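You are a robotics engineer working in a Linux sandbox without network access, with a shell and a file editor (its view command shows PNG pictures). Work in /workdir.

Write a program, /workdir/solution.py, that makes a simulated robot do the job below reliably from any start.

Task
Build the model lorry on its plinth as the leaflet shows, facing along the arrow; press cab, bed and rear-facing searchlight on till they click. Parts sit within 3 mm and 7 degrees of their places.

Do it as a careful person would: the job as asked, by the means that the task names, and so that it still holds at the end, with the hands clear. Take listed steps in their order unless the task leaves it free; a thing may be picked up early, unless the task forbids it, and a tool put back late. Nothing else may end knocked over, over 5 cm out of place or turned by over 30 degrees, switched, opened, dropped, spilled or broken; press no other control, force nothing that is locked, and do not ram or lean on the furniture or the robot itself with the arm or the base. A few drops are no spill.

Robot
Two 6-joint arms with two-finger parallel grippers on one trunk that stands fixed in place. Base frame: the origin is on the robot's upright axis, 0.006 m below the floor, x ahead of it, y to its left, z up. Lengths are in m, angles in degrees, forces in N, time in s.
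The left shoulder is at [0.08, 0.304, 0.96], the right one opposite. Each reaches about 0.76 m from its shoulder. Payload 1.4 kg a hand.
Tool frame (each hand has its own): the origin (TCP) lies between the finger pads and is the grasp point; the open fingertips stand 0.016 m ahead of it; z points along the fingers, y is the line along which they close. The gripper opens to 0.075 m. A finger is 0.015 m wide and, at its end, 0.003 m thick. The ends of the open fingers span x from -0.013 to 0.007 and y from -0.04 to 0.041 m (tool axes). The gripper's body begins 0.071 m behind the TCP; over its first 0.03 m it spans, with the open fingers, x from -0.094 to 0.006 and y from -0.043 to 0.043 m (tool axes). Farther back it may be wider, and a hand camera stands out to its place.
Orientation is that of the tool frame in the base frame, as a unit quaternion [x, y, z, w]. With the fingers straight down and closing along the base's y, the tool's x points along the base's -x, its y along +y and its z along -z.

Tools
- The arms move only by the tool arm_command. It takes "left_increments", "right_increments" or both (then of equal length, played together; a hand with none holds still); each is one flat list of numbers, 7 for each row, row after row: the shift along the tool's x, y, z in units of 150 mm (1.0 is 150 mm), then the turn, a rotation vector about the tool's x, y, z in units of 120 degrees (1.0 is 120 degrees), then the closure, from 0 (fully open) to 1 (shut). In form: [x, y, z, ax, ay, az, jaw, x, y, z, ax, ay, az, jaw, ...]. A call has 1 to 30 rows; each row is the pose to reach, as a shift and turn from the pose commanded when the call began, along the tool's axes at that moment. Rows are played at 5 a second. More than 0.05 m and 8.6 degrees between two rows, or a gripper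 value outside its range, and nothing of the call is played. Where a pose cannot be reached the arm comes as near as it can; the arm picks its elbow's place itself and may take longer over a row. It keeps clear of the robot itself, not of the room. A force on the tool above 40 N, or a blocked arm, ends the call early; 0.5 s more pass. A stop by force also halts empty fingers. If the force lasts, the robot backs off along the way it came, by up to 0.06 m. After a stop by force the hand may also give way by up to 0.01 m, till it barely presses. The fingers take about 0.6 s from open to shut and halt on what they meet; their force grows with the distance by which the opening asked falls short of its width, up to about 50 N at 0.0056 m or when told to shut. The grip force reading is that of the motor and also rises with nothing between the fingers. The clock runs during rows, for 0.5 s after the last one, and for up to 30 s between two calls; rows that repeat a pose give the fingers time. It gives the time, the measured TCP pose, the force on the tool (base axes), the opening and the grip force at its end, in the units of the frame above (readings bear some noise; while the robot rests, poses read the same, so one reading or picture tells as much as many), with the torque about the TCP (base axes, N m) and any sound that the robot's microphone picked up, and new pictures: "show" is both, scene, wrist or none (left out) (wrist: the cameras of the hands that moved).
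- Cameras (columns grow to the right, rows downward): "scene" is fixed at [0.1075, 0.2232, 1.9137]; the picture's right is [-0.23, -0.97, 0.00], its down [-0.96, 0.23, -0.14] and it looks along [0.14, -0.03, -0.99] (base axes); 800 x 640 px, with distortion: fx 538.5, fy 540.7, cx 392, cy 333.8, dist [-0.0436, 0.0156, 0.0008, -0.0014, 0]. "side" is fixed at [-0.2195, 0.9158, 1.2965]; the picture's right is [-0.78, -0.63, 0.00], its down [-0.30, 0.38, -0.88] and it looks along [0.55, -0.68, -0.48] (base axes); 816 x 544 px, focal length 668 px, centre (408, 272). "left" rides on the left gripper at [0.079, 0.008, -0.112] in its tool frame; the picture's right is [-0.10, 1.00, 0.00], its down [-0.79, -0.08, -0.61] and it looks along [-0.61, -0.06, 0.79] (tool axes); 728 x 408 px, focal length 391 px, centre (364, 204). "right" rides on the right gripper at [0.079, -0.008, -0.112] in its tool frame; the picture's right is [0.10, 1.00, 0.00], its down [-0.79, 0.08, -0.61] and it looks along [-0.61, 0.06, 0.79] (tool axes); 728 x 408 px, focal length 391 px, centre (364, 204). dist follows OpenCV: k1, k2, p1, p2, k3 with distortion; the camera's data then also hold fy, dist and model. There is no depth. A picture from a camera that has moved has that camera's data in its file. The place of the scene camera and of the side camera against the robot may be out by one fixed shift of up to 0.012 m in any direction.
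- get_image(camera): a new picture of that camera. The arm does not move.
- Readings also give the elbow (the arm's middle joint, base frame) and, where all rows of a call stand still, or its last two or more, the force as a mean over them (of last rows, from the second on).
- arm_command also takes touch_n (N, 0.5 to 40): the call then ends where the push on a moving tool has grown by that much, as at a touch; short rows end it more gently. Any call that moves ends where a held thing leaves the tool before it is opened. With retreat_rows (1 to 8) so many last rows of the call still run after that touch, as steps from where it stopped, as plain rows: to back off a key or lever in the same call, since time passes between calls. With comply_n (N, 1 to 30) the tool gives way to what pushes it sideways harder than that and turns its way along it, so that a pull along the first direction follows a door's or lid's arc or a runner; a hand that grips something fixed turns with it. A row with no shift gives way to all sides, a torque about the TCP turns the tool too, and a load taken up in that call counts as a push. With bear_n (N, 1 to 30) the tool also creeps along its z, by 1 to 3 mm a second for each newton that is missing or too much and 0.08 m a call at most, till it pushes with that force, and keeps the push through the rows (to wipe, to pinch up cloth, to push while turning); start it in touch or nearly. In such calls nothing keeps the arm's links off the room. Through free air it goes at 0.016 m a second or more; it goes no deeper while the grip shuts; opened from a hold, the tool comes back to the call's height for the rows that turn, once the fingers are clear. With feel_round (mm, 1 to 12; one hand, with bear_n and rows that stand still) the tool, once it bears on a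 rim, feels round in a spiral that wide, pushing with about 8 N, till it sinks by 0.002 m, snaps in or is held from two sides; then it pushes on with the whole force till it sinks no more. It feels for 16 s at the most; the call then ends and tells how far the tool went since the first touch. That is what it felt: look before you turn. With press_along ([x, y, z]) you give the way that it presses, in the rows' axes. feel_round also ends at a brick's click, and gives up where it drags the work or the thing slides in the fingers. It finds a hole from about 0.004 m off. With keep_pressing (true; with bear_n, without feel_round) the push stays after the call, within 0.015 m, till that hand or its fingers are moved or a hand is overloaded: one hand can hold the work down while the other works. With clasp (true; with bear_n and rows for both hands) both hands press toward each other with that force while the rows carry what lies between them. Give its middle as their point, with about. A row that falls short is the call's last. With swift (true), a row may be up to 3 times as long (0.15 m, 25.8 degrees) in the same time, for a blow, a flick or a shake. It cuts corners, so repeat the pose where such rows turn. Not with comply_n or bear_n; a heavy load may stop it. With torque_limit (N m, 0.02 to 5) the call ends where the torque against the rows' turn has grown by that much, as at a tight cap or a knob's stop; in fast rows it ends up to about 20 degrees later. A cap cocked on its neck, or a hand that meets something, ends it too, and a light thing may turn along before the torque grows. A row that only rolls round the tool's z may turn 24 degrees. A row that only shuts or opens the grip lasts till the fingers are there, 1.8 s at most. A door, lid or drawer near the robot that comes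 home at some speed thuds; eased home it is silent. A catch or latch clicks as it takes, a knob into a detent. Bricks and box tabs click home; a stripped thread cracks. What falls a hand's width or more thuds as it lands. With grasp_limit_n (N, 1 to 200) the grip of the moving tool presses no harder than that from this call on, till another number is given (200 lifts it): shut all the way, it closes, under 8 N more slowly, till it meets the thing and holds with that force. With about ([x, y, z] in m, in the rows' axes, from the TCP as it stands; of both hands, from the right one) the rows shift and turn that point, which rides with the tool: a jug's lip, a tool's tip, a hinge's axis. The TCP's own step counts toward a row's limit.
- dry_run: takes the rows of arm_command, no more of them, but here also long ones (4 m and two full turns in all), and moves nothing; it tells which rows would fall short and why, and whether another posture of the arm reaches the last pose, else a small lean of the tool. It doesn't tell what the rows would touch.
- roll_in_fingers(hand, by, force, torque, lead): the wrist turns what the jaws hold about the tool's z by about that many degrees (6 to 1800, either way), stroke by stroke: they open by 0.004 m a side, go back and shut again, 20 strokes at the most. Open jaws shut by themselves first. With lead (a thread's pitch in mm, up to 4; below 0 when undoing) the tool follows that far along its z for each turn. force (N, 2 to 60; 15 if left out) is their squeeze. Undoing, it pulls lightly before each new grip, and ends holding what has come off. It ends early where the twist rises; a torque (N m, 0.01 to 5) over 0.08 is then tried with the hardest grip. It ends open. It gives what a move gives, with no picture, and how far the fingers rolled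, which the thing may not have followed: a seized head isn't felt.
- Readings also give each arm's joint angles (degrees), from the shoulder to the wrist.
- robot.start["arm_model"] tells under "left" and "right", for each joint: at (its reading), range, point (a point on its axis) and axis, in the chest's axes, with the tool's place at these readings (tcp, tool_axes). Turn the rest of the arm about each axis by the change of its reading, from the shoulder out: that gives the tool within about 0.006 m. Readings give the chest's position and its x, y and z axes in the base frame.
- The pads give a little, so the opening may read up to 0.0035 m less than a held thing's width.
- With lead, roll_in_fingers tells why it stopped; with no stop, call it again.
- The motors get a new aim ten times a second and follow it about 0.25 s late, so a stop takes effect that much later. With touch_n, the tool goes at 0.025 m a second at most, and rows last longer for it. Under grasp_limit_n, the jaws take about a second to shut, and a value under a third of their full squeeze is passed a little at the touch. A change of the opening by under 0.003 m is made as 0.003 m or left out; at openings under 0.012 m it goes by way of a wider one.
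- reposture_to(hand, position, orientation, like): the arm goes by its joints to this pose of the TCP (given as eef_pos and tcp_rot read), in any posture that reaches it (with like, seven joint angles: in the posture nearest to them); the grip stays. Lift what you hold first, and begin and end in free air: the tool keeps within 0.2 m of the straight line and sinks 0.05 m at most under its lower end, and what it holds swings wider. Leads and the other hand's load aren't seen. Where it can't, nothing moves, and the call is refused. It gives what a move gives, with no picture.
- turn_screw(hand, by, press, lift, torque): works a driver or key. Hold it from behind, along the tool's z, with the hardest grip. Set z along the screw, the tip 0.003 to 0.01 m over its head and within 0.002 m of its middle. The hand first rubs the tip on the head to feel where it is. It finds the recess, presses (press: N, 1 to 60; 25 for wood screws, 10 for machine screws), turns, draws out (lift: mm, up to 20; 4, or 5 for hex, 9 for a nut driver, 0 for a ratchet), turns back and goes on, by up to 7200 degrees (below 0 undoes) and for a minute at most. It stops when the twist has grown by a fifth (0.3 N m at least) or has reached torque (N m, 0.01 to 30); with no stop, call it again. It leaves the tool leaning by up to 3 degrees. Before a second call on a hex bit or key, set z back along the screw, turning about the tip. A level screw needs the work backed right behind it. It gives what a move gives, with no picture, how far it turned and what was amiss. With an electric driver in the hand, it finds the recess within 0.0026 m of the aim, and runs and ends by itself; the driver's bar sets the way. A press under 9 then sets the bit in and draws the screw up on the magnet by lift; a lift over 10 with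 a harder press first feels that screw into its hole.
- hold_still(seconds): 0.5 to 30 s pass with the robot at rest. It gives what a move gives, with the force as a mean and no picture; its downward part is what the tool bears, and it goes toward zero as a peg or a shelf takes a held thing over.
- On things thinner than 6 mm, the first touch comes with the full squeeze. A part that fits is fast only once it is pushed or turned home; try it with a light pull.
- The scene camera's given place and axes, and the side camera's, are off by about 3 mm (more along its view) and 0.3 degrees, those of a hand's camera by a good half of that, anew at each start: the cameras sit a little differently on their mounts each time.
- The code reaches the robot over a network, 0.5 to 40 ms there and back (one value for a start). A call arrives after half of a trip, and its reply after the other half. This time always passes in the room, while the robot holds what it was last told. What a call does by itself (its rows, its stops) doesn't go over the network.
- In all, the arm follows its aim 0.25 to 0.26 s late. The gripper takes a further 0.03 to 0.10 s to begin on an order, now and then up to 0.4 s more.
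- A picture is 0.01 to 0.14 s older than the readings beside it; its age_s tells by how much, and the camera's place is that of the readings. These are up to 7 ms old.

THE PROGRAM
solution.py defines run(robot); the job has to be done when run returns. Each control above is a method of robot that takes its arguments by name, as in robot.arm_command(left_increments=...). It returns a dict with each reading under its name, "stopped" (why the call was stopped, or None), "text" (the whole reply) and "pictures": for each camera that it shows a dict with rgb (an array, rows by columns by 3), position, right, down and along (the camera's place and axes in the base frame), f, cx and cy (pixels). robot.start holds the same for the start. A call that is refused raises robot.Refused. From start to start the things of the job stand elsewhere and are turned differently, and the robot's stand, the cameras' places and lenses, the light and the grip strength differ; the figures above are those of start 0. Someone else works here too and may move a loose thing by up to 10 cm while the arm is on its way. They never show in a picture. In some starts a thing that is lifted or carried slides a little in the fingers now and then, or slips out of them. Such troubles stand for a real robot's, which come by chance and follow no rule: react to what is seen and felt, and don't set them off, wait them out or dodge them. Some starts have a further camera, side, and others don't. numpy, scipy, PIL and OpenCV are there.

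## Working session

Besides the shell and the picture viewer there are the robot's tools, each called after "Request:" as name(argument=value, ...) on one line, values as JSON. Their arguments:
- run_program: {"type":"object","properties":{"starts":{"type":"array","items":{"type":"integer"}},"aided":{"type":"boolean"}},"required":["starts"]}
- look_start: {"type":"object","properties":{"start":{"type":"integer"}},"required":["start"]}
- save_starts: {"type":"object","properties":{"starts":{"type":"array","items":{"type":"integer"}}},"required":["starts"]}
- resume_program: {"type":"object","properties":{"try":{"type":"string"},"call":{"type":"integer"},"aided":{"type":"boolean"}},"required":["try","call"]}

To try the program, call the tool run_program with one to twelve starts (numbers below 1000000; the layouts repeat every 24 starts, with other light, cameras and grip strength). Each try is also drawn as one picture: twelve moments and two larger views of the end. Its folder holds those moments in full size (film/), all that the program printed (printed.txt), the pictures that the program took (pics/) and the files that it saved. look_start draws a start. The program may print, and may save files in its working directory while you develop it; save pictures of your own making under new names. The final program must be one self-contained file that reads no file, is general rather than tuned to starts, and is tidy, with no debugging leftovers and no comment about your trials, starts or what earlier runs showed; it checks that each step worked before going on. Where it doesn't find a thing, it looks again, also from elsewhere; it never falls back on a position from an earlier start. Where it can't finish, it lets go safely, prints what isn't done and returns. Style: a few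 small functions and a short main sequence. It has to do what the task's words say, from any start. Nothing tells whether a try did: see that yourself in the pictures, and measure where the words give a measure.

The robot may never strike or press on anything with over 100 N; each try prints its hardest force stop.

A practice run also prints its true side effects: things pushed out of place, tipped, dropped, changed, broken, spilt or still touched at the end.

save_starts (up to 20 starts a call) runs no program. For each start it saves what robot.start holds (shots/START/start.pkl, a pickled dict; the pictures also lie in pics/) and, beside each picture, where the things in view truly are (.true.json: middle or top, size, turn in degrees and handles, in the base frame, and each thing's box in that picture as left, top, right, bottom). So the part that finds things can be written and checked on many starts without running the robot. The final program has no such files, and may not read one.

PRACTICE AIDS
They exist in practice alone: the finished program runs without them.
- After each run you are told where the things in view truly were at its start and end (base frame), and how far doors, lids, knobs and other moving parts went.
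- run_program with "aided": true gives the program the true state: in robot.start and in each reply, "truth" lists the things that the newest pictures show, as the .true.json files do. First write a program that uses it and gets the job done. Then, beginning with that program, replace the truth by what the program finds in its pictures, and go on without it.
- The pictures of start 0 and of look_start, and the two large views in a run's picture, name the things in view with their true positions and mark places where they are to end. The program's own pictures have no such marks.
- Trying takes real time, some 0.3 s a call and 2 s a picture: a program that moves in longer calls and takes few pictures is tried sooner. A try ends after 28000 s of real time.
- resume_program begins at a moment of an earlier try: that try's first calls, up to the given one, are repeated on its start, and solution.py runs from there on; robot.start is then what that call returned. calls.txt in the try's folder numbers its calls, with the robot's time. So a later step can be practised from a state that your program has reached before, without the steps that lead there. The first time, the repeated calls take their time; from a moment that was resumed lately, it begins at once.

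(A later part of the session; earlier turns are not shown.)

```bash
cd /workdir && cat src/c_vision.py src/d_frames.py
```

```text
# ---------------------------------------------------------------- seeing

class Picture:
    """An image with the table scaled to white, and the pose T of its camera."""

    def __init__(self, data, frame=None):
        axes = np.array([data["right"], data["down"], data["along"]]).T
        self.given, self.frame = pose(Rotation.from_matrix(axes).as_matrix(), 1000 * np.array(data["position"])), frame
        self.f = np.array([data["f"], data.get("fy", data["f"])])
        self.centre = np.array([data["cx"], data["cy"]]) - 0.5
        self.dist = np.array(data.get("dist", np.zeros(5)), float)
        rgb = np.asarray(data["rgb"], np.float32)
        few = cv2.blur(rgb, (5, 5))[::6, ::6].reshape(-1, 3)
        pale = few[few.min(1) >= 0.86 * few.max(1)]
        pale = pale[np.argsort(pale.sum(1))] if len(pale) > 100 else few[np.argsort(few.sum(1))]
        pale = pale[pale.sum(1) >= 0.75 * pale[int(0.93 * len(pale))].sum()]
        self.rgb = rgb / np.maximum(np.median(pale, 0), 1)

    @property
    def T(self):
        return self.frame.T if self.frame else self.given

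    @property
    def eye(self):
        return self.T[:3, 3]

    def distort(self, p):
        k1, k2, p1, p2, k3 = self.dist
        x, y, r2 = p[..., 0], p[..., 1], (p * p).sum(-1)
        gain = 1 + r2 * (k1 + r2 * (k2 + r2 * k3))
        return np.stack([x * gain + 2 * p1 * x * y + p2 * (r2 + 2 * x * x),
                         y * gain + 2 * p2 * x * y + p1 * (r2 + 2 * y * y)], -1)

    def project(self, points):
        p = apply(inv(self.T), points)
        p = p[..., :2] / np.maximum(p[..., 2:], 1)
        return (self.distort(p) if self.dist.any() else p) * self.f + self.centre

    def rays(self, pixels):
        p = seen = (np.asarray(pixels, float) - self.centre) / self.f
        for _ in range(4 * self.dist.any()):
            p = p + seen - self.distort(p)
        rays = np.concatenate([p, np.ones_like(p[..., :1])], -1) @ self.T[:3, :3].T
        return rays / norm(rays, axis=-1, keepdims=True)

    def on_level(self, pixels, z):
        rays = self.rays(pixels)
        return self.eye + rays * (z - self.eye[2]) / np.minimum(rays[..., 2:], -1e-3)

    def inside(self, pixels, margin=4):
        return ((pixels > margin) & (pixels < np.array(self.rgb.shape[1::-1]) - 1 - margin)).all(-1)

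    def sample(self, pixels):
        return cv2.remap(self.rgb, pixels.astype(np.float32), None, cv2.INTER_CUBIC, borderMode=cv2.BORDER_REPLICATE)


def tone(rgb):
    """Brightness and two hues, scaled so that one material varies by about 1 in each."""
    r, g, b = np.moveaxis(np.log(np.maximum(rgb, 0) + 0.1), -1, 0)
    return np.stack([(r + g + b) / 0.9, (r - g) / 0.09, (r + g - 2 * b) / 0.28], -1).astype(np.float32)


def likeness(a, b):
    d = (a - b) ** 2
    return 16 / (4 + d[..., 0] + d[..., 1] + d[..., 2]) ** 2


class Search:
    """Matches the colours of a thing against a picture in which the other bodies are known."""

    def __init__(self, picture, members, others):
        self.picture, self.members, self.others = picture, members, others
        height, width = picture.rgb.shape[:2]
        grid = np.stack(np.meshgrid(np.arange(1.5, width, 4), np.arange(1.5, height, 4)), -1)
        depth, colour, _ = cast(others, picture.eye, picture.rays(grid).reshape(-1, 3))
        known = np.c_[tone(colour), np.minimum(depth, 1e4)].reshape(*grid.shape[:2], 4).astype(np.float32)
        known = cv2.resize(known, (width, height), interpolation=cv2.INTER_NEAREST)
        tones = tone(cv2.blur(picture.rgb, (3, 3)))
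        self.layers = tones, likeness(tones, known[..., :3]), known[..., 3].copy()

    def sight(self, points):
        """Column, row and distance of points."""
        return np.r_[self.picture.project(points).T, [norm(points - self.picture.eye, axis=1)]]

    def at(self, sights):
        """The tones seen there, how well the known bodies explain them, and whether the view is free."""
        u, v, distance = sights.astype(np.float32)
        seen, explained, depth = (cv2.remap(layer, u, v, cv2.INTER_NEAREST) for layer in self.layers)
        return seen, explained, depth > distance

    def pattern(self, T, count):
        """Points on the thing and on a rim around it, its tones there, and weights that are negative on the rim."""
        bodies, eye = [(shape, T @ local) for shape, local in self.members], self.picture.eye
        corners = np.concatenate([apply(B, shape.hull.points) for shape, B in bodies]) - eye
        ahead = corners.mean(0) / norm(corners.mean(0))
        flat = corners / (corners @ ahead)[:, None] - ahead
        axes = np.linalg.svd(flat - flat.mean(0), full_matrices=False)[2][:2]
        low, high = (flat @ axes.T).min(0), (flat @ axes.T).max(0)
        step = np.sqrt(np.prod(high - low) / count)
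        rim = max(1.5, 0.14 * np.sqrt(count))
        grid = np.stack(np.meshgrid(*[np.arange(a - rim * step, b + rim * step, step) for a, b in zip(low, high)]), -1)
        grid += np.random.default_rng(0).uniform(-0.35, 0.35, grid.shape) * step
        rays = (ahead + grid @ axes).reshape(-1, 3)
        rays /= norm(rays, axis=1)[:, None]
        depth, colour, which = cast(bodies, eye, rays)
        away, nearest = distance_transform_edt(which.reshape(grid.shape[:2]) < 0, return_indices=True)
        keep = away.ravel() <= rim
        nearest, on = np.ravel_multi_index(tuple(nearest), away.shape).ravel()[keep], which[keep] >= 0
        tones = tone(colour[nearest])
        contrast = 1.05 - likeness(tones, tone(TABLE))
        return eye + rays[keep] * depth[nearest, None], tones, np.where(on, 0.6 / contrast[on].sum(), -0.4 / contrast[~on].sum())

    def sights(self, points, T, steps):
        points = np.r_[points, T[None, :3, 3]]
        here = self.sight(points)
        slide = np.stack([self.sight(points + axis) - here for axis in (X, Y, Z)], -1)
        motion = np.dstack([slide, np.cross(points - T[:3, 3], slide), here[..., None]])
        motion = (motion[:, :-1] - motion[:, -1:]).transpose(0, 2, 1)
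        return np.c_[steps, np.ones(len(steps))] @ motion + self.sight(T[:3, 3] + steps[:, :3])[..., None]

    def scores(self, pattern, T, steps):
        """How well the pattern matches after each step; about 0 for no match, 1 at best."""
        points, tones, weights = pattern
        seen, explained, visible = self.at(self.sights(points, T, steps))
        return ((likeness(seen, tones) - explained) * visible) @ weights

    def polish(self, T):
        fit = Fit(self.picture, self.members, T, lying(3, 5), self.others, (8, 6, 3))
        return fit.T, (0.4 + 0.6 * fit.score) * self.scores(self.pattern(fit.T, 900), fit.T, np.zeros((1, 6)))[0]

    def climb(self, T, cov, tries=500):
        """The best pose within the uncertainty, and its score."""
        pattern, random = self.pattern(T, 260), np.random.default_rng(0)
        root = np.linalg.cholesky(cov + 1e-10 * np.eye(6)).T
        best = np.zeros((1, 6))
        for width in (1.2, 0.5, 0.25, 0.1):
            trials = np.r_[best, best[random.integers(len(best), size=tries)] + width * random.normal(size=(tries, 6))]
            scores = self.scores(pattern, T, trials @ root)
            order = np.argsort(0.002 * (trials ** 2).sum(1) - scores)
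            best = trials[order[:8]]
        return nudged(T, best[0] @ root), scores[order[0]]

    def sweep(self, rest, spots, count):
        """The likeliest poses of a thing that lies as `rest` on one of the spots, turned any way."""
        tile = 0.45 * norm(spots.mean(0) - self.picture.eye)
        tiles = np.unique(((spots - spots.mean(0)) / tile).round(), axis=0, return_inverse=True)[1].ravel()
        found, size = [], self.members[0][0].hull.radius
        yaws = np.linspace(0, 360, int(max(18, size / 4)), endpoint=False)
        for some, yaw in itertools.product((spots[tiles == k] for k in range(tiles.max() + 1)), yaws):
            T = shift(*some.mean(0)) @ turn(Z, yaw) @ rest
            scores = self.scores(self.pattern(T, max(70, size)), T, np.c_[some - some.mean(0), 0 * some])
            found += [(scores[k], yaw, some[k]) for k in np.argsort(-scores)[:12] if scores[k] > 0.05]
        kept = []
        for _, yaw, spot in sorted(found, key=lambda f: -f[0]):
            same_place = [abs((yaw - a + 180) % 360 - 180) for a, s in kept if norm(spot - s) < size]
            if len(same_place) < 5 and min(same_place, default=180) > 50:
                kept.append((yaw, spot))
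            if len(kept) == count:
                break
        return [shift(*spot) @ turn(Z, yaw) @ rest for yaw, spot in kept]


class LeafletSearch(Search):
    """Matches the leaflet by how dark its print is in each square of the page."""

    def pattern(self, T, count):
        ink = np.array([list(row) for row in LEAFLET_INK.split()], float)
        squares = [(286.4 - 21.2 * row, 199.5 - 21 * column, 0) for row, column in np.ndindex(ink.shape)]
        return apply(T, squares), (ink - ink.mean()).ravel()

    def scores(self, pattern, T, steps):
        points, ink = pattern
        seen, _, visible = self.at(self.sights(points, T, steps))
        light = seen[..., 0] * visible
        light -= visible * (light.sum(1) / (visible.sum(1) + 1e-3))[:, None]
        return -light @ ink / (norm(light, axis=1) + 2) / norm(ink)

    def polish(self, T):
        T, score = self.climb(T, lying(4, 2), 100)
        return T, score ** 2


def outline(picture, bodies, others, most=700):
    """Points on the bodies' visible edges, the normals in the picture and the colours on either side."""
    edges = []
    for shape, T in bodies:
        front = shape.sides @ np.r_[apply(inv(T), picture.eye), 1] > 0
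        sharp = (shape.sides[:, 0, :3] * shape.sides[:, 1, :3]).sum(1) < 0.5
        edges.append(apply(T, shape.edges[(front[:, 0] != front[:, 1]) | (front[:, 0] & sharp)]))
    edges = np.concatenate(edges)
    ends = edges - picture.eye
    ends /= norm(ends, axis=2, keepdims=True)
    run = np.r_[0, np.cumsum(norm(ends[:, 1] - ends[:, 0], axis=1) * picture.f[0] + 1e-9)]
    at = np.interp(np.arange(0.5, run[-1], max(1.5, run[-1] / most / 3)), run, np.arange(len(run)))
    along = np.diff(edges[at.astype(int)], axis=1)[:, 0]
    points = edges[at.astype(int), 0] + along * (at % 1)[:, None]
    pixels = picture.project(points)
    keep = picture.inside(pixels)
    reach = norm(points[keep] - picture.eye, axis=1)
    keep[keep] = cast(bodies + others, picture.eye, (points[keep] - picture.eye) / reach[:, None])[0] > reach - 0.4
    points, pixels, along = points[keep], pixels[keep], along[keep]
    tangent = picture.project(points + 0.1 * along / norm(along, axis=1)[:, None]) - pixels
    normal = tangent[:, ::-1] * (1, -1) / (norm(tangent, axis=1)[:, None] + 1e-12)
    beside = np.concatenate([pixels - 1.2 * normal, pixels + 1.2 * normal])
    colours = cast(bodies + others, picture.eye, picture.rays(beside))[1].reshape(2, -1, 3)
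    keep = norm(tone(colours[0]) - tone(colours[1]), axis=1) > 0.7
    return points[keep], normal[keep], colours[:, keep]


def edge_scores(picture, pixels, normal, colours, reach):
    """How well each place along the normals matches the expected edge, and the exact offsets of the peaks."""
    steps = np.arange(-reach - 2, reach + 3)
    line = pixels[:, None] + steps[:, None] * normal[:, None]
    aside = (normal[:, ::-1] * (1, -1))[:, None]
    seen = sum(picture.sample(line + k * aside) for k in (-1, 0, 1)) / 3
    colours = colours * np.clip(np.median(seen.mean((1, 2)) / colours.mean((0, 2))), 0.55, 1.1)
    change = colours[1] - colours[0]
    size = norm(change, axis=1)[:, None]
    slope = np.einsum("nkc,nc->nk", seen[:, 2:] - seen[:, :-2], change / size)
    a, b, c = slope[:, :-2], slope[:, 1:-1], slope[:, 2:]
    tones = tone(seen)
    match = [0.15 + 0.85 * likeness(t, tone(k)[:, None]) for t, k in zip((tones[:, :-4], tones[:, 4:]), colours)]
    score = np.clip((b - 0.015) / (0.35 * size + 0.03), 0, 1) * match[0] * match[1] * ((b >= a) & (b > c))
    return score, steps[2:-2] + np.clip((c - a) / np.maximum(2 * (2 * b - a - c), 1e-6), -0.5, 0.5)


def edge_motion(picture, points, normal, pivot):
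    """Pixels that each edge point moves along its normal for a step about the pivot."""
    here = picture.project(points)
    slide = np.stack([((picture.project(points + 0.1 * axis) - here) * normal).sum(1) * 10 for axis in (X, Y, Z)], 1)
    return np.c_[slide, np.cross(points - pivot, slide)]


class Fit:
    """Refines the pose T of rigidly joined (shape, pose in T) members from the edges in a picture."""
    TRIALS = np.random.default_rng(1).normal(size=(1500, 6)) * np.linspace(0, 1.3, 1500)[:, None] ** 0.5

    def __init__(self, picture, members, guess, cov, others=(), reaches=(10, 4), start=None):
        self.T, self.cov, self.score, self.count = guess if start is None else start, cov, 0.0, 0
        self.info = np.zeros((6, 6))
        for reach in reaches:
            points, normal, colours = outline(picture, [(s, self.T @ T) for s, T in members], list(others))
            if len(points) < 12:
                self.score = 0.0
                return
            score, offset = edge_scores(picture, picture.project(points), normal, colours, reach)
            J = edge_motion(picture, points, normal, self.T[:3, 3])
            step = self.best_trial(J, score, cov, reach) if reach > 5 else np.zeros(6)
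            self.descend(J, score, offset, step, between(guess, self.T), np.linalg.inv(cov), reach)

    def best_trial(self, J, score, cov, reach):
        trials = self.TRIALS @ np.linalg.cholesky(cov).T
        J, score = J[::len(J) // 250 + 1], score[::len(J) // 250 + 1]
        trials *= min(1, 0.6 * reach / np.std(J @ trials.T))
        wide = cv2.GaussianBlur(cv2.dilate(np.pad(score, ((0, 0), (4, 4))), np.ones((1, 3))), (7, 1), 1.2)
        index = np.clip(np.rint(trials @ J.T).astype(int) + reach + 4, 0, 2 * reach + 8)
        return trials[wide[np.arange(len(J)), index].sum(1).argmax()]

    def descend(self, J, score, offset, step, strayed, prior, reach):
        rows = np.arange(len(J))
        for width in np.geomspace(min(reach / 2.5, 3), 0.8, 8):
            miss = offset - (J @ step)[:, None]
            vote = score / (1 + (miss / width) ** 2) ** 2
            best = vote.argmax(1)
            weight = vote[rows, best] * min(1, 300 / len(J))
            self.info = (J.T * weight) @ J
            self.cov = np.linalg.inv(self.info + prior)
            step = self.cov @ ((J.T * weight) @ offset[rows, best] - prior @ strayed)
        self.T, self.count = nudged(self.T, step), len(J)
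        self.score = np.minimum(3 * (score / (1 + (miss / 1.2) ** 4)).max(1), 1).mean()


# ---------------------------------------------------------------- what is known, and how well

class Belief:
    """One Kalman filter over the poses of all things, the cameras' mounts and the arms' errors."""

    def __init__(self):
        self.cov, self.frames = np.zeros((0, 0)), []

    def add(self, cov):
        self.cov = block_diag(self.cov, cov)
        return slice(len(self.cov) - len(cov), len(self.cov))

    def fade(self, slot, kept, cov):
        self.cov[slot] *= kept
        self.cov[:, slot] *= kept
        self.cov[slot, slot] += cov

    def relative(self, frame, other):
        """How the errors move a frame as seen from another, and the covariance of that step."""
        H = frame.motion(frame.T[:3, 3]) - other.motion(frame.T[:3, 3])
        return H, H @ self.cov @ H.T

    def absorb(self, H, info, pull, noise):
        gain = self.cov @ H.T @ np.linalg.inv(np.eye(len(H)) + info @ (H @ self.cov @ H.T + noise))
        self.cov -= gain @ info @ H @ self.cov
        self.cov = (self.cov + self.cov.T) / 2
        for frame in self.frames:
            frame.correct(gain @ pull)


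class Frame:
    """An uncertain pose that rides on a parent frame."""

    def __init__(self, belief, parent, local, cov):
        self.belief, self.parent, self.local, self.slot = belief, parent, local, belief.add(cov)
        belief.frames.append(self)

    @property
    def carrier(self):
        return self.parent.T if self.parent else SAME

    @property
    def T(self):
        return self.carrier @ self.local

    def motion(self, pivot):
        H = self.parent.motion(pivot) if self.parent else np.zeros((6, len(self.belief.cov)))
        H[:, self.slot] += lever(pivot - self.T[:3, 3]) @ np.kron(np.eye(2), self.carrier[:3, :3])
        return H

    def correct(self, errors):
        self.local = nudged(self.local, errors[self.slot])

    def loosen(self, cov):
        self.belief.fade(self.slot, 1, cov)

    def attach(self, parent, T, cov):
        self.parent, self.local = parent, inv(parent.T) @ T
        self.belief.fade(self.slot, 0, cov)


class Thing(Frame):
    """A thing of some kind; it has no parent while its place is unknown."""

    def __init__(self, belief, kind):
        super().__init__(belief, None, SAME, np.zeros((6, 6)))
        self.kind, self.shape, self.name = kind, kind.shape, kind.name

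    @property
    def centre(self):
        return apply(self.T, self.shape.hull.centre)

    def like(self, T):
        """Of the poses that look the same as its own, the one that is turned most like T."""
        poses = self.T @ self.kind.twins
        return poses[np.einsum("nij,ij->n", poses[:, :3, :3], T[:3, :3]).argmax()]

    @property
    def rest(self):
        """The way of lying that is nearest to its pose."""
        return max(self.kind.rests, key=lambda rest: ((self.T @ self.kind.twins)[:, 2, :3] @ rest[2, :3]).max())
```

```bash
cd /workdir && cat src/e_arm.py src/f_bench.py
```

```text
# ---------------------------------------------------------------- the arms

LIMITS = np.radians([[-148, -88, 14, -88, -88, -118], [148, 118, 175, 88, 88, 118]])
AXES = (2, 1, 1, 1, 0, 2)
LINKS = np.array([(0, 0, 0), (20, 0, 0), (0, 0, 264), (-60, 0, 245), (0, 0, 74), (0, 0, 0)], float)
TCP = np.array([44, 0, 166.4])
LINK_WEIGHTS = (14, 10, 4.5, 4, 7.5)
STIFFNESS = np.array([80, 80, 80, 10, 10, 10]) * 1000.0
BACKLASH = np.radians([0.16, 0.02, 0.02, 0.05, 0.05, 0.04])
GIVE = np.array([0.05, 0.04, 0.04, 0.06, 0.06, 0.05])
FRICTION = np.radians([0.3, 1.5, 1.0, 0.7, 0.7, 0.65])
SCATTER = np.radians([0.1, 0.4, 0.25, 0.15, 0.15, 0.15])
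FINGER_SECTIONS = [(16, (-7, 5), 3), (0, (-17, 6), 7), (-28, (-38, 7), 12), (-55, (-90, 8), 22), (-69, (-98, 8), 23)]
FINGERS = [Shape([Solid([(x, s * y, z) for z, xs, thick in ends for x in xs for y in (0, thick)], BLACK)
                  for ends in zip(FINGER_SECTIONS, FINGER_SECTIONS[1:])]) for s in (1, -1)]
HAND = Shape([box((-94, 8), both(48), (-84, -63), BLACK), lathe([(30, -197), (30, -84)], BLACK, shift(-44), 8),
              box((-20, 75), both(10), (-127, -118), BLACK),
              box(both(11), both(19), both(11), BLACK, shift(87.5, 0, -124) @ turn(Y, -38))])
LIMBS = {1: Shape([box(both(40), both(45), (-40, 304), WHITE)]),
         2: Shape([box((-98, -24), both(38), (-10, 280), WHITE), box((-98, 40), both(45), (-40, 70), BLACK)]),
         3: Shape([box((-85, 32), both(36), (-32, 106), BLACK)])}
STAND = Shape([box((-80, 158), both(445), (795, 862), BLACK), box((-85, 5), both(45), (862, 1500), BLACK)]
              + [box(both(42, 60), both(42, y), (862, 960), BLACK) for y in both(300)])


def link_poses(base, joints):
    """Poses of the six links and of the tool, for any array of joint angles."""
    T, poses = shift(*base), []
    for k, axis in enumerate(AXES):
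        step = np.tile(shift(*LINKS[k]), joints.shape[:-1] + (1, 1))
        a, b = (axis + 1) % 3, (axis + 2) % 3
        step[..., a, a] = step[..., b, b] = np.cos(joints[..., k])
        step[..., b, a], step[..., a, b] = np.sin(joints[..., k]), -np.sin(joints[..., k])
        T = T @ step
        poses.append(T)
    return poses + [T @ shift(*TCP)]


def joints_for(base, tools):
    """Joint angles with the elbow up for any array of tool poses; out of reach, the elbow is past its limit."""
    wrist = tools[..., :3, 3] - tools[..., :3, :3] @ TCP - base
    swing = np.arctan2(wrist[..., 1], wrist[..., 0])
    cos, sin = np.cos(swing)[..., None], np.sin(swing)[..., None]
    out, across = cos * tools[..., 0, :3] + sin * tools[..., 1, :3], cos * tools[..., 1, :3] - sin * tools[..., 0, :3]
    pitch = np.arctan2(-out[..., 2], -tools[..., 2, 2]) + np.pi
    r = norm(wrist[..., :2], axis=-1) - LINKS[1, 0] - LINKS[4, 2] * np.sin(pitch)
    z = wrist[..., 2] - LINKS[4, 2] * np.cos(pitch)
    upper, fore = LINKS[2, 2], norm(LINKS[3])
    bend = np.arccos(np.clip((r * r + z * z - upper ** 2 - fore ** 2) / (2 * upper * fore), -1, 1))
    shoulder = np.arctan2(r, z) - np.arctan2(fore * np.sin(bend), upper + fore * np.cos(bend))
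    elbow = bend - np.arctan2(LINKS[3, 0], LINKS[3, 2])
    return np.stack([swing, shoulder, elbow, pitch - shoulder - elbow, -np.arcsin(np.clip(across[..., 2], -1, 1)),
                     np.arctan2(across[..., 0], across[..., 1])], -1)


def twists(links, pivot):
    """The step about the pivot that each joint makes as it turns, as the columns of a matrix."""
    axes = np.stack([link[..., :3, axis] for link, axis in zip(links, AXES)], -2)
    places = np.stack([link[..., :3, 3] for link in links[:6]], -2)
    return np.concatenate([np.cross(axes, pivot[..., None, :] - places), axes], -1).swapaxes(-1, -2)


def weight_torques(links):
    torques = 0
    for k, weight in enumerate(LINK_WEIGHTS, 1):
        middle = (links[k][..., :3, 3] + links[k + 1][..., :3, 3]) / 2
        torques -= weight / 1000 * twists(links, middle)[..., 2, :] * (np.arange(6) <= k)
    return torques


def leeway(joints):
    """Degrees by which each joint stays inside its range."""
    return np.degrees(np.minimum(joints - LIMITS[0], LIMITS[1] - joints))


class Trouble(Exception):
    """A step did not work."""


class Arm(Frame):
    """The frame is the tool's true pose: the read joints, their learnt errors, and a little slack."""
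    SLACK = spread(0.8, 0.16)
    SUBSETS = np.array(list(itertools.product((0, 1), repeat=6)))[1:]

    def __init__(self, belief, robot, side):
        super().__init__(belief, None, SAME, self.SLACK)
        self.robot, self.side, self.outward = robot, side, 1 if side == "left" else -1
        self.base = np.array([60, 300 * self.outward, 960.0])
        sizes = np.r_[np.radians([1.8, 0.9, 0.9, 2.8, 2.5, 2.8, 0.001, 0.03, 0.03, 0.1, 0.15, 0.2]), 15, 15, 15, np.radians([1, 1.5, 2])]
        self.error_slot = belief.add(np.diag(sizes ** 2))
        self.errors = np.r_[np.zeros(6), np.radians([0, 0.03, 0.03, 0.48, 0.4, 0.4]), np.zeros(6)]
        self.friction, self.bias = FRICTION, np.radians([0, -0.25, -0.15, 0, 0, 0])
        self.read = self.aim = self.taken_up = self.reading(robot.start)
        self.jaw, self.clicks = 0.0, 0
        self.note(robot.start)
        mount = inv(link_poses(self.base, self.read)[-1]) @ Picture(robot.start["pictures"][side]).T
        self.camera = Frame(belief, self, mount, spread((1.6, 1.2, 2.2), 0.2))
        self.assume_calibrated()

    def assume_calibrated(self):
        """With the fingers straight down, the errors leave the fingertips within some millimetres of the reading."""
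        for x, y in itertools.product((220, 400), (-220, 150)):
            tool = shift(*self.base + (x, y * self.outward, -130)) @ turn(Y, 180)
            joints, H = joints_for(self.base, tool), np.zeros((3, len(self.belief.cov)))
            H[:, self.error_slot] = self.jacobian(joints, tool[:3, 3])[:3] @ self.misreading(joints)[1]
            self.belief.absorb(H, np.eye(3) / 6 ** 2, -H[:, self.error_slot] @ self.errors / 6 ** 2, np.zeros((3, 3)))

    def misreading(self, joints, towards=1, rounds=2):
        """True less read angles, from the read ones (towards 1) or the true ones (-1), and its slope by the errors.

        The errors are each joint's zero, its sag under weight, and a shift and turn of the whole arm. The joints
        stand in for that shift and turn, but by no more than a limit, which tells near full stretch.
        """
        sag = np.eye(6) * weight_torques(link_poses(self.base, joints))[..., None]
        own, whole = self.errors[:6] + sag @ self.errors[6:12], 0
        for _ in range(rounds):
            links = link_poses(self.base, np.maximum(joints + towards * whole / 2 + min(towards, 0) * own, LIMITS[0] + 0.03))
            slope = np.linalg.inv(twists(links, self.base))
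            whole = slope @ self.errors[12:]
            size = np.maximum(norm(whole, axis=-1, keepdims=True) / 0.19, 1)
            whole = whole / size
        unit = whole * (size > 1) / 0.19
        slope = (slope - unit[..., None] * (unit[..., None, :] @ slope)) / size[..., None]
        return own + whole, np.concatenate([np.eye(6) + 0 * sag, sag, slope], -1)

    def room(self, joints):
        """Degrees by which both the true and the read angles stay inside their ranges."""
        room = leeway(joints)
        some = room.min(-1) > 0
        room[some] = np.minimum(room[some], leeway(joints[some] - self.misreading(joints[some], -1, 1)[0]))
        return room

    def jacobian(self, joints, pivot):
        return twists(link_poses(self.base, joints), pivot)

    def reading(self, reply):
        """The joint angles, refined by the finer reading of the tool."""
        get = lambda name: np.array(reply[f"{self.side}_{name}"])
        mirror = np.array([-self.outward, 1, 1, 1, -self.outward, -self.outward])
        read = np.radians(get("joint angles")[[0, 1, 3, 4, 5, 6]] - (0, 0, 0, 0, 90, 0)) * mirror
        tool = pose(Rotation.from_quat(get("tcp_rot")).as_matrix(), 1000 * get("eef_pos"))
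        J = self.jacobian(read, tool[:3, 3])
        weighted = J.T @ np.linalg.inv(spread(0.13, 0.045))
        miss = between(link_poses(self.base, read)[-1], tool)
        return read + np.linalg.solve(weighted @ J + np.eye(6) / np.radians(0.035) ** 2, weighted @ miss)

    def note(self, reply):
        read = self.reading(reply)
        kept = np.exp(-(np.degrees(norm(read - self.read)) + 0.2) / 50)
        self.local = nudged(SAME, kept * between(SAME, self.local))
        self.belief.fade(self.slot, kept, (1 - kept ** 2) * self.SLACK)
        self.read, self.gap = read, 1000 * float(reply[f"{self.side}_finger_gap"])
        self.taken_up = np.clip(self.taken_up, read - BACKLASH, read + BACKLASH)
        self.clicks += "click" in reply["text"]
        trace("note", self, reply)
        self.correct(np.zeros(len(self.belief.cov)))

    def correct(self, errors):
        super().correct(errors)
        self.errors = self.errors + errors[self.error_slot]
        self.misread, self.terms = self.misreading(self.read)
        self.joints = self.taken_up - GIVE * (self.aim - self.read) + self.misread
        self.links = link_poses(self.base, self.joints)

    @property
    def carrier(self):
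        return self.links[-1]

    def motion(self, pivot):
        H = super().motion(pivot)
        H[:, self.error_slot] = self.jacobian(self.joints, pivot) @ self.terms
        return H

    def bodies(self):
        fingers = [(finger, self.T @ shift(0, s * self.gap / 2)) for finger, s in zip(FINGERS, (1, -1))]
        return fingers + [(HAND, self.T)] + [(shape, self.links[k]) for k, shape in LIMBS.items()]

    def play(self, aims):
        """Sends joint aims as rows of tool poses, with more rows where the steps are too long."""
        rows = [self.aim]
        for aim in np.clip(aims, LIMITS[0] + 0.005, LIMITS[1] - 0.005):
            mm, degrees = apart(*link_poses(self.base, np.array([rows[-1], aim]))[-1])
            rows += list(np.linspace(rows[-1], aim, int(max(mm / 42, degrees / 7.5, np.abs(aim - rows[-1]).max() / 0.14)) + 2)[1:])
        for first in range(0, len(rows) - 1, 30):
            tools = link_poses(self.base, np.array(rows[first:first + 31]))[-1]
            steps = [np.r_[T[:3, 3] / 150, np.degrees(rotvec(T)) / 120, self.jaw] for T in inv(tools[0]) @ tools[1:]]
            reply = self.robot.arm_command(**{f"{self.side}_increments": np.ravel(steps).tolist()})
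            self.aim = self.reading(reply) if reply["stopped"] else rows[first + len(steps)]
            self.note(reply)
            if reply["stopped"]:
                raise Trouble(f"the {self.side} arm was stopped: {reply['stopped']}")

    def lead(self, reads, ahead):
        """Leads the joints through these readings, each one ahead of its friction, and then takes the load off."""
        ways = np.tanh(np.diff(np.r_[[self.read], reads], axis=0) / np.radians(0.04))
        aims = reads + self.bias + ways * ahead
        self.play([*aims, aims[-1], reads[-1] + self.bias])

    def follow(self, path):
        self.lead(path - self.misreading(path, -1)[0], 0.85 * self.friction)

    def glide(self, goal, step=10):
        """Moves the tool along a straight line."""
        start, way = self.T, between(self.T, goal)
        count = int(max(norm(way[:3]), 150 * norm(way[3:])) / step) + 1
        path = joints_for(self.base, np.array([nudged(start, way * (k + 1) / count) for k in range(count)]) @ inv(self.local))
        if leeway(path).min() < -4:
            raise Trouble(f"the {self.side} arm does not reach")
        self.follow(path)

    def settle(self, goal, weights, tries=25):
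        """Steps as few joints as will do till the weighted miss is below 1; returns the number of steps."""
        extra = np.zeros(6)
        for count in range(tries):
            miss = weights @ between(self.T, goal)
            trace("settle", miss)
            if norm(miss) < 1 + 0.04 * count:
                break
            A = (weights @ self.jacobian(self.joints, self.T[:3, 3])) * self.SUBSETS[:, None]
            steps = np.linalg.pinv(A) @ miss
            left = norm(miss - np.einsum("sij,sj->si", A, steps), axis=1) + (leeway(self.read + 1.2 * steps) < 1).any(1)
            step = steps[(norm(A * SCATTER, axis=(1, 2)) + left + 20 * np.maximum(left - 0.75 - 0.03 * count, 0)).argmin()]
            step, before = np.clip(step, -0.06, 0.06) * (np.abs(step) > 1e-6), self.read
            step += (step != 0) * (self.taken_up - self.read + np.sign(step) * BACKLASH)
            self.lead([before + step], self.friction + extra)
            trace("data", self.side, step, self.read - before, self.bias, self.friction, extra)
            stuck = np.abs(self.read - before) < 0.3 * np.abs(step)
            short = np.clip(before + step - self.read + np.sign(step) * extra, -0.01, 0.01) * (step != 0) * ~stuck
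            self.bias = self.bias + 0.25 * short
            self.friction = np.clip(self.friction + 0.2 * short * np.sign(step), FRICTION / 2, FRICTION * 2)
            extra = np.where(stuck, np.minimum(extra + 0.2 * self.friction, FRICTION), 0)
        return count

    def sink(self, mm, shaking=False):
        """Lowers the tool by the shoulder alone, so that its way is known exactly."""
        aim = self.read + self.bias
        aim[1] += mm / abs(self.jacobian(self.joints, self.T[:3, 3])[2, 1]) + self.friction[1]
        wobble = [(0, 0, 0, np.cos(a), np.sin(a), np.sin(2 * a)) for a in np.arange(8 if shaking else 0) * np.pi / 4]
        self.play([*np.linspace(self.aim, aim, 5)[2:], *[aim + 2 * self.friction * w for w in wobble], aim])

    def bear(self, goal, forces):
        """Aims at the goal and pushes on what is there with each of the forces in turn."""
        way = joints_for(self.base, goal @ inv(self.local)) - self.joints
        share = np.minimum(np.arange(1, len(forces) + 1) / min(len(forces), 4), 1)[:, None]
        push = forces @ self.jacobian(self.joints, apply(self.T, (-1, 0, 8)))[:3] / STIFFNESS
        unloaded = self.joints - self.misread
        self.play(unloaded + self.bias + share * way + np.tanh(way / np.radians(0.2)) * self.friction + (1 + GIVE) * push)

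    def relax(self):
        for _ in range(1 + (np.abs(self.aim - self.read).max() > 0.08)):
            self.play(np.linspace(self.aim, self.read + self.bias - GIVE * (self.aim - self.read), 4)[1:])

    def open_to(self, gap):
        jaw = float(np.clip(1 - gap / WIDEST, 0, 1))
        if jaw != self.jaw:
            self.jaw = jaw
            self.play([self.aim] * 2)


# ---------------------------------------------------------------- the bench

SIDE_BOARD, TAIL_BOARD = board("side board", 100), board("tail board", 67)
MODEL_ERROR = spread(0.12, 0.08)
ARM_DOUBT = spread(4, 0.7)


class Bench:
    """The robot and the things on its table."""

    def __init__(self, robot):
        self.robot, self.belief = robot, Belief()
        self.arms = [Arm(self.belief, robot, side) for side in ("left", "right")]
        self.overhead = Frame(self.belief, None, Picture(robot.start["pictures"]["scene"]).T, spread(7, 0.3))
        self.table = Frame(self.belief, None, shift(0, 0, 740), spread((0, 0, 12), 0))
        kinds = [plinth(), leaflet(), bottle(), chassis(), bed(), block(), cab(), spare(), *[axle()] * 3, bonnet(),
                 radiator(), searchlight(), SIDE_BOARD, SIDE_BOARD, TAIL_BOARD]
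        self.things = [Thing(self.belief, kind) for kind in kinds]
        self.ground = None

    def all(self, name):
        return [thing for thing in self.things if thing.name == name]

    def __getitem__(self, name):
        return self.all(name)[0]

    def bodies(self, without=()):
        things = [(thing.shape, thing.T) for thing in self.things if thing.parent and thing not in without]
        return things + [(STAND, SAME)] + [body for arm in self.arms if arm not in without for body in arm.bodies()]

    def snap(self, arm=None):
        name = arm.side if arm else "scene"
        data = self.robot.get_image(camera=name)["pictures"][name]
        trace("snap", self, name)
        return Picture(data, arm.camera if arm else self.overhead)

    def group(self, thing):
        """The shapes to look for, which include what sits fast on the thing, and all other bodies."""
        riders = [t for t in self.things if t.parent is thing and thing.name in ("slotted block", "chassis")]
        return [(thing.shape, SAME)] + [(t.shape, t.local) for t in riders], self.bodies([thing] + riders)

    def match(self, picture, thing, cov):
        members, others = self.group(thing)
        blur = np.sqrt(cov.diagonal()[:3].max() + cov.diagonal()[3:].max() * thing.shape.hull.radius ** 2)
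        start, reaches = thing.T, (6, 3)
        if blur * picture.f[0] / norm(thing.centre - picture.eye) > 5:
            start, reaches = Search(picture, members, others).climb(thing.T, cov)[0], (12, 8, 4, 3)
        return Fit(picture, members, thing.T, cov, others, reaches, start)

    def see(self, picture, thing, doubt=None, blame=None, least=0.5):
        """Measures a thing near where it is expected, or as far off as the doubt in it (or in `blame`) allows."""
        H, cov = self.belief.relative(thing, picture.frame)
        fit = self.match(picture, thing, cov + 4 * MODEL_ERROR)
        if doubt is not None and fit.score < 0.88:
            axes = np.kron(np.eye(2), (blame or thing).carrier[:3, :3])
            other = self.match(picture, thing, cov + axes @ doubt @ axes.T)
            if other.score > max(fit.score + 0.06, least):
                fit, cov = other, cov + axes @ doubt @ axes.T
                (blame or thing).loosen(doubt)
                trace("doubted")
        trace("see", picture, thing, fit, self.group(thing))
        if fit.score >= least:
            pull = np.linalg.solve(fit.cov, between(thing.T, fit.T))
            self.belief.absorb(H, fit.info, pull, MODEL_ERROR + 0.003 * np.diag(cov.diagonal()))
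        return fit.score >= least

    def find(self, picture, thing, rests, around=None, least=0.3):
        """Searches the table, or the part of it around a point, for a thing that lies in one of these ways."""
        search = (LeafletSearch if thing.name == "leaflet" else Search)(picture, *self.group(thing))
        size = thing.shape.hull.radius
        x, y = ((60, 950), both(800)) if around is None else (both(30, c) for c in around[:2])
        step = max(5, size / 14)
        grid = np.stack(np.meshgrid(np.arange(*x, step), np.arange(*y, step), [self.table.T[2, 3]]), -1)
        spots = grid.reshape(-1, 3)
        _, explained, visible = search.at(search.sight(spots + apply(rests[0], thing.shape.hull.centre)).reshape(3, len(grid), -1))
        spots = spots[(visible & (explained < 0.85)).ravel() | (size > 200)]
        guesses = [search.climb(T, lying(step, 9), 100) for rest in rests if len(spots) for T in search.sweep(rest, spots, 12)]
        guesses = [search.polish(T) for T, _ in sorted(guesses, key=lambda guess: -guess[1])[:4 + len(rests)]]
        T, score = max(guesses, key=lambda guess: guess[1], default=(SAME, 0))
        trace("find", picture, thing, T, score, guesses)
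        if score >= least:
            thing.attach(self.table, T, lying(200, 20))
            H, _ = self.belief.relative(thing, picture.frame)
            self.belief.absorb(H, np.linalg.inv(spread((2, 2, 300), (30, 30, 3))), np.zeros(6), MODEL_ERROR)
        return score >= least
```

```bash
cd /workdir && cat src/g_plan.py src/h_look.py
```

```text
# ---------------------------------------------------------------- planning

FINGER_SKINS = [(Shape(f.solids[:2]).skin(6), Shape(f.solids[2:]).skin(16)) for f in FINGERS]
HAND_SKINS = [Shape([solid]).skin(20) for solid in HAND.solids]
LIMB_SKINS = {k: shape.skin(40) for k, shape in LIMBS.items()}
LIMB_SKINS[1] = LIMB_SKINS[1][LIMB_SKINS[1][:, 2] > 150]


def hand_pieces(tools, gaps):
    """The hand as (points, poses, padding) pieces."""
    pieces = [(points, tools, 4) for points in HAND_SKINS]
    for (tip, root), s in zip(FINGER_SKINS, (1, -1)):
        poses = tools.copy()
        poses[:, :3, 3] += s * np.reshape(gaps, (-1, 1)) / 2 * tools[:, :3, 1]
        pieces += [(tip, poses, 0), (root, poses, 2)]
    return pieces


def least_gaps(pieces, obstacles, floor, enough):
    """For each pose, how near the pieces come to the obstacles and the floor, up to `enough`."""
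    least = np.full(len(pieces[0][1]), float(enough))
    obstacles = [(shape, inv(T)) for shape, T in obstacles]
    for points, poses, padding in pieces:
        middle = (points.min(0) + points.max(0)) / 2
        middles, radius = poses[:, :3] @ np.r_[middle, 1], norm(points - middle, axis=1).max() + padding
        least = np.minimum(least, (poses[:, 2, :3] @ points.T).min(1) + poses[:, 2, 3] - floor - padding)
        for shape, back in obstacles:
            near = shape.hull.box_distance(apply(back, middles)) - radius < np.where(least > -8, least, -np.inf)
            if near.any():
                local = back @ poses[near]
                there = points @ local[:, :3, :3].transpose(0, 2, 1) + local[:, None, :3, 3]
                least[near] = np.minimum(least[near], shape.distance(there, least[near, None] + padding).min(1) - padding)
    return least


def clearance(bench, arm, joints, gaps, without=(), enough=30):
    """How far the arm, with what it holds, stays from everything else in each posture."""
    links = link_poses(arm.base, joints)
    held = [thing for thing in bench.things if thing.parent is arm and thing not in without]
    pieces = hand_pieces(links[-1], gaps) + [(points, links[k], 10) for k, points in LIMB_SKINS.items()]
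    pieces += [(skin_of(thing.kind), links[-1] @ thing.local, 0) for thing in held]
    return least_gaps(pieces, bench.bodies([arm, *held, *without]), bench.table.T[2, 3], enough)


@functools.cache
def skin_of(kind):
    return kind.shape.skin(10)


@functools.cache
def grips_of(kind):
    """The grips in which the hand touches the part with its pads alone."""
    tools, widths = np.array([g.tool for g in kind.grips]), np.array([g.width for g in kind.grips])
    room = np.min([least_gaps(hand_pieces(tools, widths + more), [(kind.shape, SAME)], -np.inf, 3) for more in (6, 13)], 0)
    return [Grip(g.tool, g.width, g.cost + 3 - r) for g, r in zip(kind.grips, room) if r > 0.9]


def strain(arm, tools):
    """A cost that grows toward the ends of the joints' ranges and is infinite beyond."""
    room = arm.room(joints_for(arm.base, tools)) - (3, 4, 14, 2, 3, 4)
    return np.where(room > 0, (6, 6, 24, 6, 6, 6) / (np.abs(room) + (2, 2, 5, 2, 2, 2)), np.inf).sum(-1)


def grip_strain(arm, tools):
    """The strain of working at these poses, with room to lift and to draw back, plus a cost for leaning."""
    cost = (np.degrees(np.arccos(np.clip(-tools[..., 2, 2], -1, 1))) / 30) ** 2
    cost[cost > 8] = np.inf
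    some = np.isfinite(cost)
    cost[some] += np.max([strain(arm, T) for T in (tools[some], shift(0, 0, 25) @ tools[some], tools[some] @ shift(0, 0, -25))], 0)
    return cost


def grip_costs(bench, thing, places, holds):
    """For each (arm, grip), the least cost of holding the thing at one of these places, and which place that is."""
    costs = np.full((len(holds), len(places)), np.inf)
    for arm in bench.arms:
        rows = np.array([k for k, hold in enumerate(holds) if hold[0] is arm], int)
        if len(rows):
            tools = places @ np.array([holds[k][1].tool for k in rows])[:, None]
            cost = grip_strain(arm, tools)
            some = np.isfinite(cost) & (cost <= cost.min(1, keepdims=True) + 4)
            gaps = np.array([holds[k][1].opening for k in rows])[np.nonzero(some)[0]]
            room = np.min([clearance(bench, arm, joints_for(arm.base, tools[some] @ shift(0, 0, -back)), gaps, [thing, *bench.arms], 15)
                           for back in (0, 25)], 0)
            cost[some] += np.where(room > 0.9, 8 / np.maximum(room, 0.9), np.inf)
            costs[rows] = np.where(some, cost, np.inf) + [[holds[k][1].cost] for k in rows]
    return costs.min(1), places[costs.argmin(1)]


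def free_places(bench, thing):
    """Poses in which the thing could stand on bare table for a while, and a cost for the unsteady or cramped ones."""
    spots = np.stack(np.meshgrid(np.arange(200, 700, 15), np.arange(-600, 600, 15), [bench.table.T[2, 3]]), -1).reshape(-1, 3)
    size = norm(np.sort(thing.shape.hull.half)[1:])
    room = np.min([shape.hull.box_distance(apply(inv(T), spots)) for shape, T in bench.bodies([thing, *bench.arms])], 0)
    room = np.minimum(room, 20 - (spots[:, :2] @ bench.ground[:, :2].T + bench.ground[:, 2]).max(1)) - size
    kept = []
    for k in np.argsort(-room):
        if room[k] > 12 and all(norm(spots[k] - spots[i]) > 50 for i in kept):
            kept.append(k)
    places, costs = [], []
    for rest in thing.kind.rests:
        extent = np.ptp(apply(rest, thing.shape.hull.points), axis=0)
        for k, yaw in itertools.product(kept if np.abs(rest[2, :3]).max() > 0.9999 else (), range(0, 360, 30)):
            places.append(shift(*spots[k]) @ turn(Z, yaw + 7 * k) @ rest)
            costs.append(0.3 * (extent[2] / extent[:2].min()) ** 2 + 30 / room[k] + norm(spots[k] - thing.centre) / 400)
    return np.array(places).reshape(-1, 4, 4), np.array(costs)


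def rough_costs(bench, thing, places):
    """Like grip_costs for every place and hold, but with the table as the only obstacle."""
    grips = grips_of(thing.kind)
    costs = np.full((len(places), len(bench.arms), len(grips)), np.inf)
    _, examples, rest = np.unique(places[:, 2].round(3), axis=0, return_index=True, return_inverse=True)
    for twin in thing.kind.twins:
        tools = twin @ np.array([grip.tool for grip in grips])
        pieces = hand_pieces((places[examples, None] @ tools).reshape(-1, 4, 4), [grip.opening for grip in grips] * len(examples))
        room = least_gaps(pieces, [], bench.table.T[2, 3], 15).reshape(len(examples), -1)[rest.ravel()]
        p, g = np.nonzero(room > 0.9)
        for k, arm in enumerate(bench.arms):
            costs[p, k, g] = np.minimum(costs[p, k, g], grip_strain(arm, places[p] @ tools[g]) + 8 / room[p, g])
    return (costs + [grip.cost + 0.3 for grip in grips]).reshape(len(places), costs.shape[1] * len(grips))


class Move:
    """An arm takes a thing that lies at `start` in a grip and brings it to `end`."""

    def __init__(self, hold, start, end, final):
        (self.arm, self.grip), self.start, self.end, self.final = hold, start, end, final


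def plan(bench, thing, goal, regrip_cost=4):
    """The first move on the easiest way to the goal, which may set the thing down to change grip or hand."""
    twins, holds = thing.kind.twins, list(itertools.product(bench.arms, grips_of(thing.kind)))
    (first, starts), (last, ends) = (grip_costs(bench, thing, T @ twins, holds) for T in (thing.T, goal))
    for rock in (-12, -8, -4, 4, 8, 12) if thing.parent is bench["slotted block"] else ():
        cost, rocked = grip_costs(bench, thing, thing.T @ shift(0, 0, -9) @ turn(X, rock) @ shift(0, 0, 9) @ twins, holds)
        better = cost + abs(rock) / 2 < first
        first[better], starts[better] = cost[better] + abs(rock) / 2, rocked[better]
    direct = (first + last).argmin()
    bound = first[direct] + last[direct]
    if bound > first.min() + last.min() + regrip_cost + 4:
        places, stay = free_places(bench, thing)
        costs = rough_costs(bench, thing, places)
        checked = {}
        while len(places) and len(checked) < 150:
            total, stops = cheapest_chain(first, costs, stay + regrip_cost, last)
            if total >= bound:
                break
            if all(stop in checked for stop in stops):
                trace("plan", thing, total, [(holds[k], places[p]) for p, k in stops])
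                return Move(holds[stops[0][1]], starts[stops[0][1]], checked[stops[0]], False)
            for p, k in set(stops) - set(checked):
                (costs[p, k],), (checked[p, k],) = grip_costs(bench, thing, places[p] @ twins, [holds[k]])
    if not np.isfinite(bound):
        raise Trouble(f"no way to bring the {thing.name} to its place")
    trace("plan", thing, bound, [(holds[direct], ends[direct])])
    return Move(holds[direct], starts[direct], ends[direct], True)


def cheapest_chain(first, costs, stay, last):
    """The cheapest way by one to three places, and the (place, hold) pairs at which it sets down and takes up."""
    best, holding, steps = (np.inf, []), first, []
    for _ in range(3):
        arriving = holding + costs
        leaving = (arriving.min(1) + stay)[:, None] + costs
        holding = leaving.min(0)
        steps.append((arriving.argmin(1), leaving.argmin(0)))
        hold, stops = (holding + last).argmin(), []
        for arrived_with, left_from in steps[::-1]:
            place = left_from[hold]
            stops = [(place, arrived_with[place]), (place, hold)] + stops
            hold = arrived_with[place]
        best = min(best, ((holding + last).min(), stops))
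    return best


def route(bench, arm, goal, margin=18):
    """Joint angles along a clear way to the goal; near its ends it may be as tight as they are."""
    start = arm.joints
    tight = np.minimum(clearance(bench, arm, np.array([start, goal]), arm.gap), margin) - 1.5
    random, best = np.random.default_rng(0), (-np.inf, None)
    for attempt in range(70):
        rise = min(attempt, 4) * 40 if attempt < 5 else random.uniform(20, 200)
        vias = []
        for end, other in ((start, goal), (goal, start)):
            aside = random.normal(size=3) * (attempt >= 5) * min(4 * attempt, 70)
            via = joints_for(arm.base, shift(*aside[:2], rise) @ link_poses(arm.base, end)[-1])
            via += (other - end) * random.uniform(0, 0.6, 6) * (random.random(6) < 0.3 * (attempt >= 12))
            vias.append(np.clip(via, LIMITS[0] + (0.1, 0.1, 0.3, 0.1, 0.1, 0.1), LIMITS[1] - 0.07) if attempt else end)
        corners = [start, *vias, goal]
        path = np.concatenate([np.linspace(a, b, int(np.abs((b - a) * (1, 1, 1, 0.7, 0.6, 0.45)).max() / 0.04) + 2)[1:]
                               for a, b in zip(corners, corners[1:])])
        places = link_poses(arm.base, np.r_[[start], path])[-1][:, :3, 3]
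        wanted = np.min([t + 0.15 * norm(places[1:] - end, axis=1) for t, end in zip(tight, places[[0, -1]])], 0)
        slack = (clearance(bench, arm, path, arm.gap, enough=margin) - np.minimum(wanted, margin)).min()
        best = max(best, (slack, path), key=lambda pair: pair[0])
        if best[0] >= -0.005 * margin * attempt:
            return best[1]
    raise Trouble(f"no clear way for the {arm.side} arm")


def way_out(bench, arm, tool, ways):
    """The nearest pose on one of the straight ways from the tool pose at which the arm has room to travel."""
    best, lengths = (-np.inf, tool), np.arange(0, 80, 5)
    for rank, way in enumerate(ways):
        tools = np.array([shift(*way * length) @ tool for length in lengths])
        joints = joints_for(arm.base, tools)
        room = clearance(bench, arm, joints, arm.gap, enough=14)
        in_reach = (arm.room(joints) > (0, 0, 8, 0, 0, 0)).all(1)
        fine = np.cumprod((in_reach & (room > min(room[0], 3) - 1)) | ((lengths <= 15) & (rank == 0)))
        worth = np.where(fine, room - 0.02 * np.abs(lengths - 25) - rank, -np.inf)
        best = max(best, (worth.max(), tools[worth.argmax()]), key=lambda pair: pair[0])
    return best[1]


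def viewpoints(bench, arm, points, distance, prefer, margin=20, without=(), unlike=()):
    """Postures, best first, from which the hand's camera sees the points; `prefer` gives a cost for each direction of view."""
    target, mount = points.mean(0), arm.camera.local
    choices = list(itertools.product(range(0, 360, 15), range(15, 86, 10), (-30, 0, 30)))
    ahead = np.array([turn(Z, yaw) @ turn(Y, 90 + down) @ turn(Z, 180 + roll) for yaw, down, roll in choices])
    tools = np.concatenate([shift(*target) @ ahead @ shift(0, 0, -distance * k) @ turn(Y, 25) @ shift(*-mount[:3, 3]) for k in (1, 1.3, 1.7)])
    cost = np.concatenate([prefer(ahead[:, :3, 2]) + np.abs(choices)[:, 2] / 60 + k for k in (0, 2, 5)]) + strain(arm, tools)
    joints = joints_for(arm.base, tools)
    cost += 0.4 * np.abs(joints - arm.joints).max(1) + sum(12 * np.exp(-norm(joints - other, axis=1)) for other in unlike)
    order = np.argsort(cost)[:min(300, np.isfinite(cost).sum())]
    order = order[clearance(bench, arm, joints[order], arm.gap, enough=margin) >= margin][:40]
    others = bench.bodies([arm, *without])
    for k in order:
        eye = (tools[k] @ mount)[:3, 3]
        reach = norm(points - eye, axis=1)
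        cost[k] += 6 * np.mean(cast(others, eye, (points - eye) / reach[:, None])[0] < reach - 3)
    return joints[order[np.argsort(cost[order])]]


# ---------------------------------------------------------------- moving about and looking

def travel(bench, arm, joints, margin=18):
    if np.abs(joints - arm.joints).max() > 0.01:
        arm.follow(route(bench, arm, joints, margin)[::-2][::-1])


def park(bench, arm, swing=105, margin=25):
    joints = np.radians([swing * arm.outward, -15, 115, 72, 0, 0])
    if np.abs(joints - arm.joints).max() > 0.1:
        travel(bench, arm, joints, margin)


def survey(bench):
    """Checks from overhead that the loose things are still in their places, and finds those that are not."""
    for arm in bench.arms:
        park(bench, arm, margin=25 if bench.ground is not None else 50)
    picture = bench.snap()
    for thing in bench.things[3:]:
        if thing.parent is bench.table and Search(picture, *bench.group(thing)).climb(thing.T, lying(4, 3), 60)[1] < 0.1:
            trace("gone", thing.name)
            if not bench.find(picture, thing, [thing.rest], least=0.2):
                trace("not found", thing.name)
    for thing in bench.things:
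        if not thing.parent and "board" not in thing.name and bench.find(picture, thing, thing.kind.rests[:1], least=0.2):
            for board_, y in zip(bench.things[-3:], (-36, 0, 36)) if thing.name == "slotted block" else ():
                board_.attach(thing, thing.T @ shift(0, y, 22), spread((1, 0.5, 0.3), (3, 0.3, 0.5)))


def inspect(bench, thing):
    """Measures a thing with the nearer hand's camera."""
    arm = min(bench.arms, key=lambda arm: norm(arm.base - thing.centre))
    target, used = thing.parent if thing.parent is bench["slotted block"] else thing, []
    arm.open_to(WIDEST)
    for _ in range(2):
        points = apply(target.T, skin_of(target.kind)[::4])
        used.append(viewpoints(bench, arm, points, 190 + target.shape.hull.radius / 2,
                               lambda ahead: 6 * np.abs(ahead[:, 2] + 0.8), without=[target], unlike=used)[0])
        travel(bench, arm, used[-1])
        picture = bench.snap(arm)
        if target.parent is bench.table and not bench.find(picture, target, [target.rest], target.centre):
            continue
        if all(bench.see(picture, t) for t in dict.fromkeys((target, thing))):
            return
    raise Trouble(f"the {thing.name} is not where it was")


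def calibrate(bench, arm):
    """Learns the arm's errors by looking at the plinth in postures that differ from one another."""
    base, used = bench["plinth"], []
    for distance in (330, 280, 240, 240, 240, 280, 280, 280):
        margin = 55 if len(used) < 2 else 30
        postures = viewpoints(bench, arm, apply(base.T, skin_of(base.kind)[::20] * (1, 1, 0)), distance,
                              lambda ahead: 3 * np.abs(ahead[:, 2] + 0.8), margin, unlike=used)
        travel(bench, arm, postures[0], margin)
        if bench.see(bench.snap(arm), base, 2 * ARM_DOUBT, arm, 0.65):
            used.append(arm.joints)
        if len(used) == 5:
            break
    trace("calibrated", arm.side, np.degrees(arm.errors[:6]), arm.errors[12:] * DEG, bench.table.T[2, 3], base.T[:3, 3])


def get_ready(bench):
    survey(bench)
    corners = np.concatenate([apply(thing.T, thing.shape.hull.points) for thing in bench.things if thing.parent])
    bench.ground = ConvexHull(corners[:, :2]).equations
    for arm in bench.arms:
        calibrate(bench, arm)
        park(bench, arm)
```

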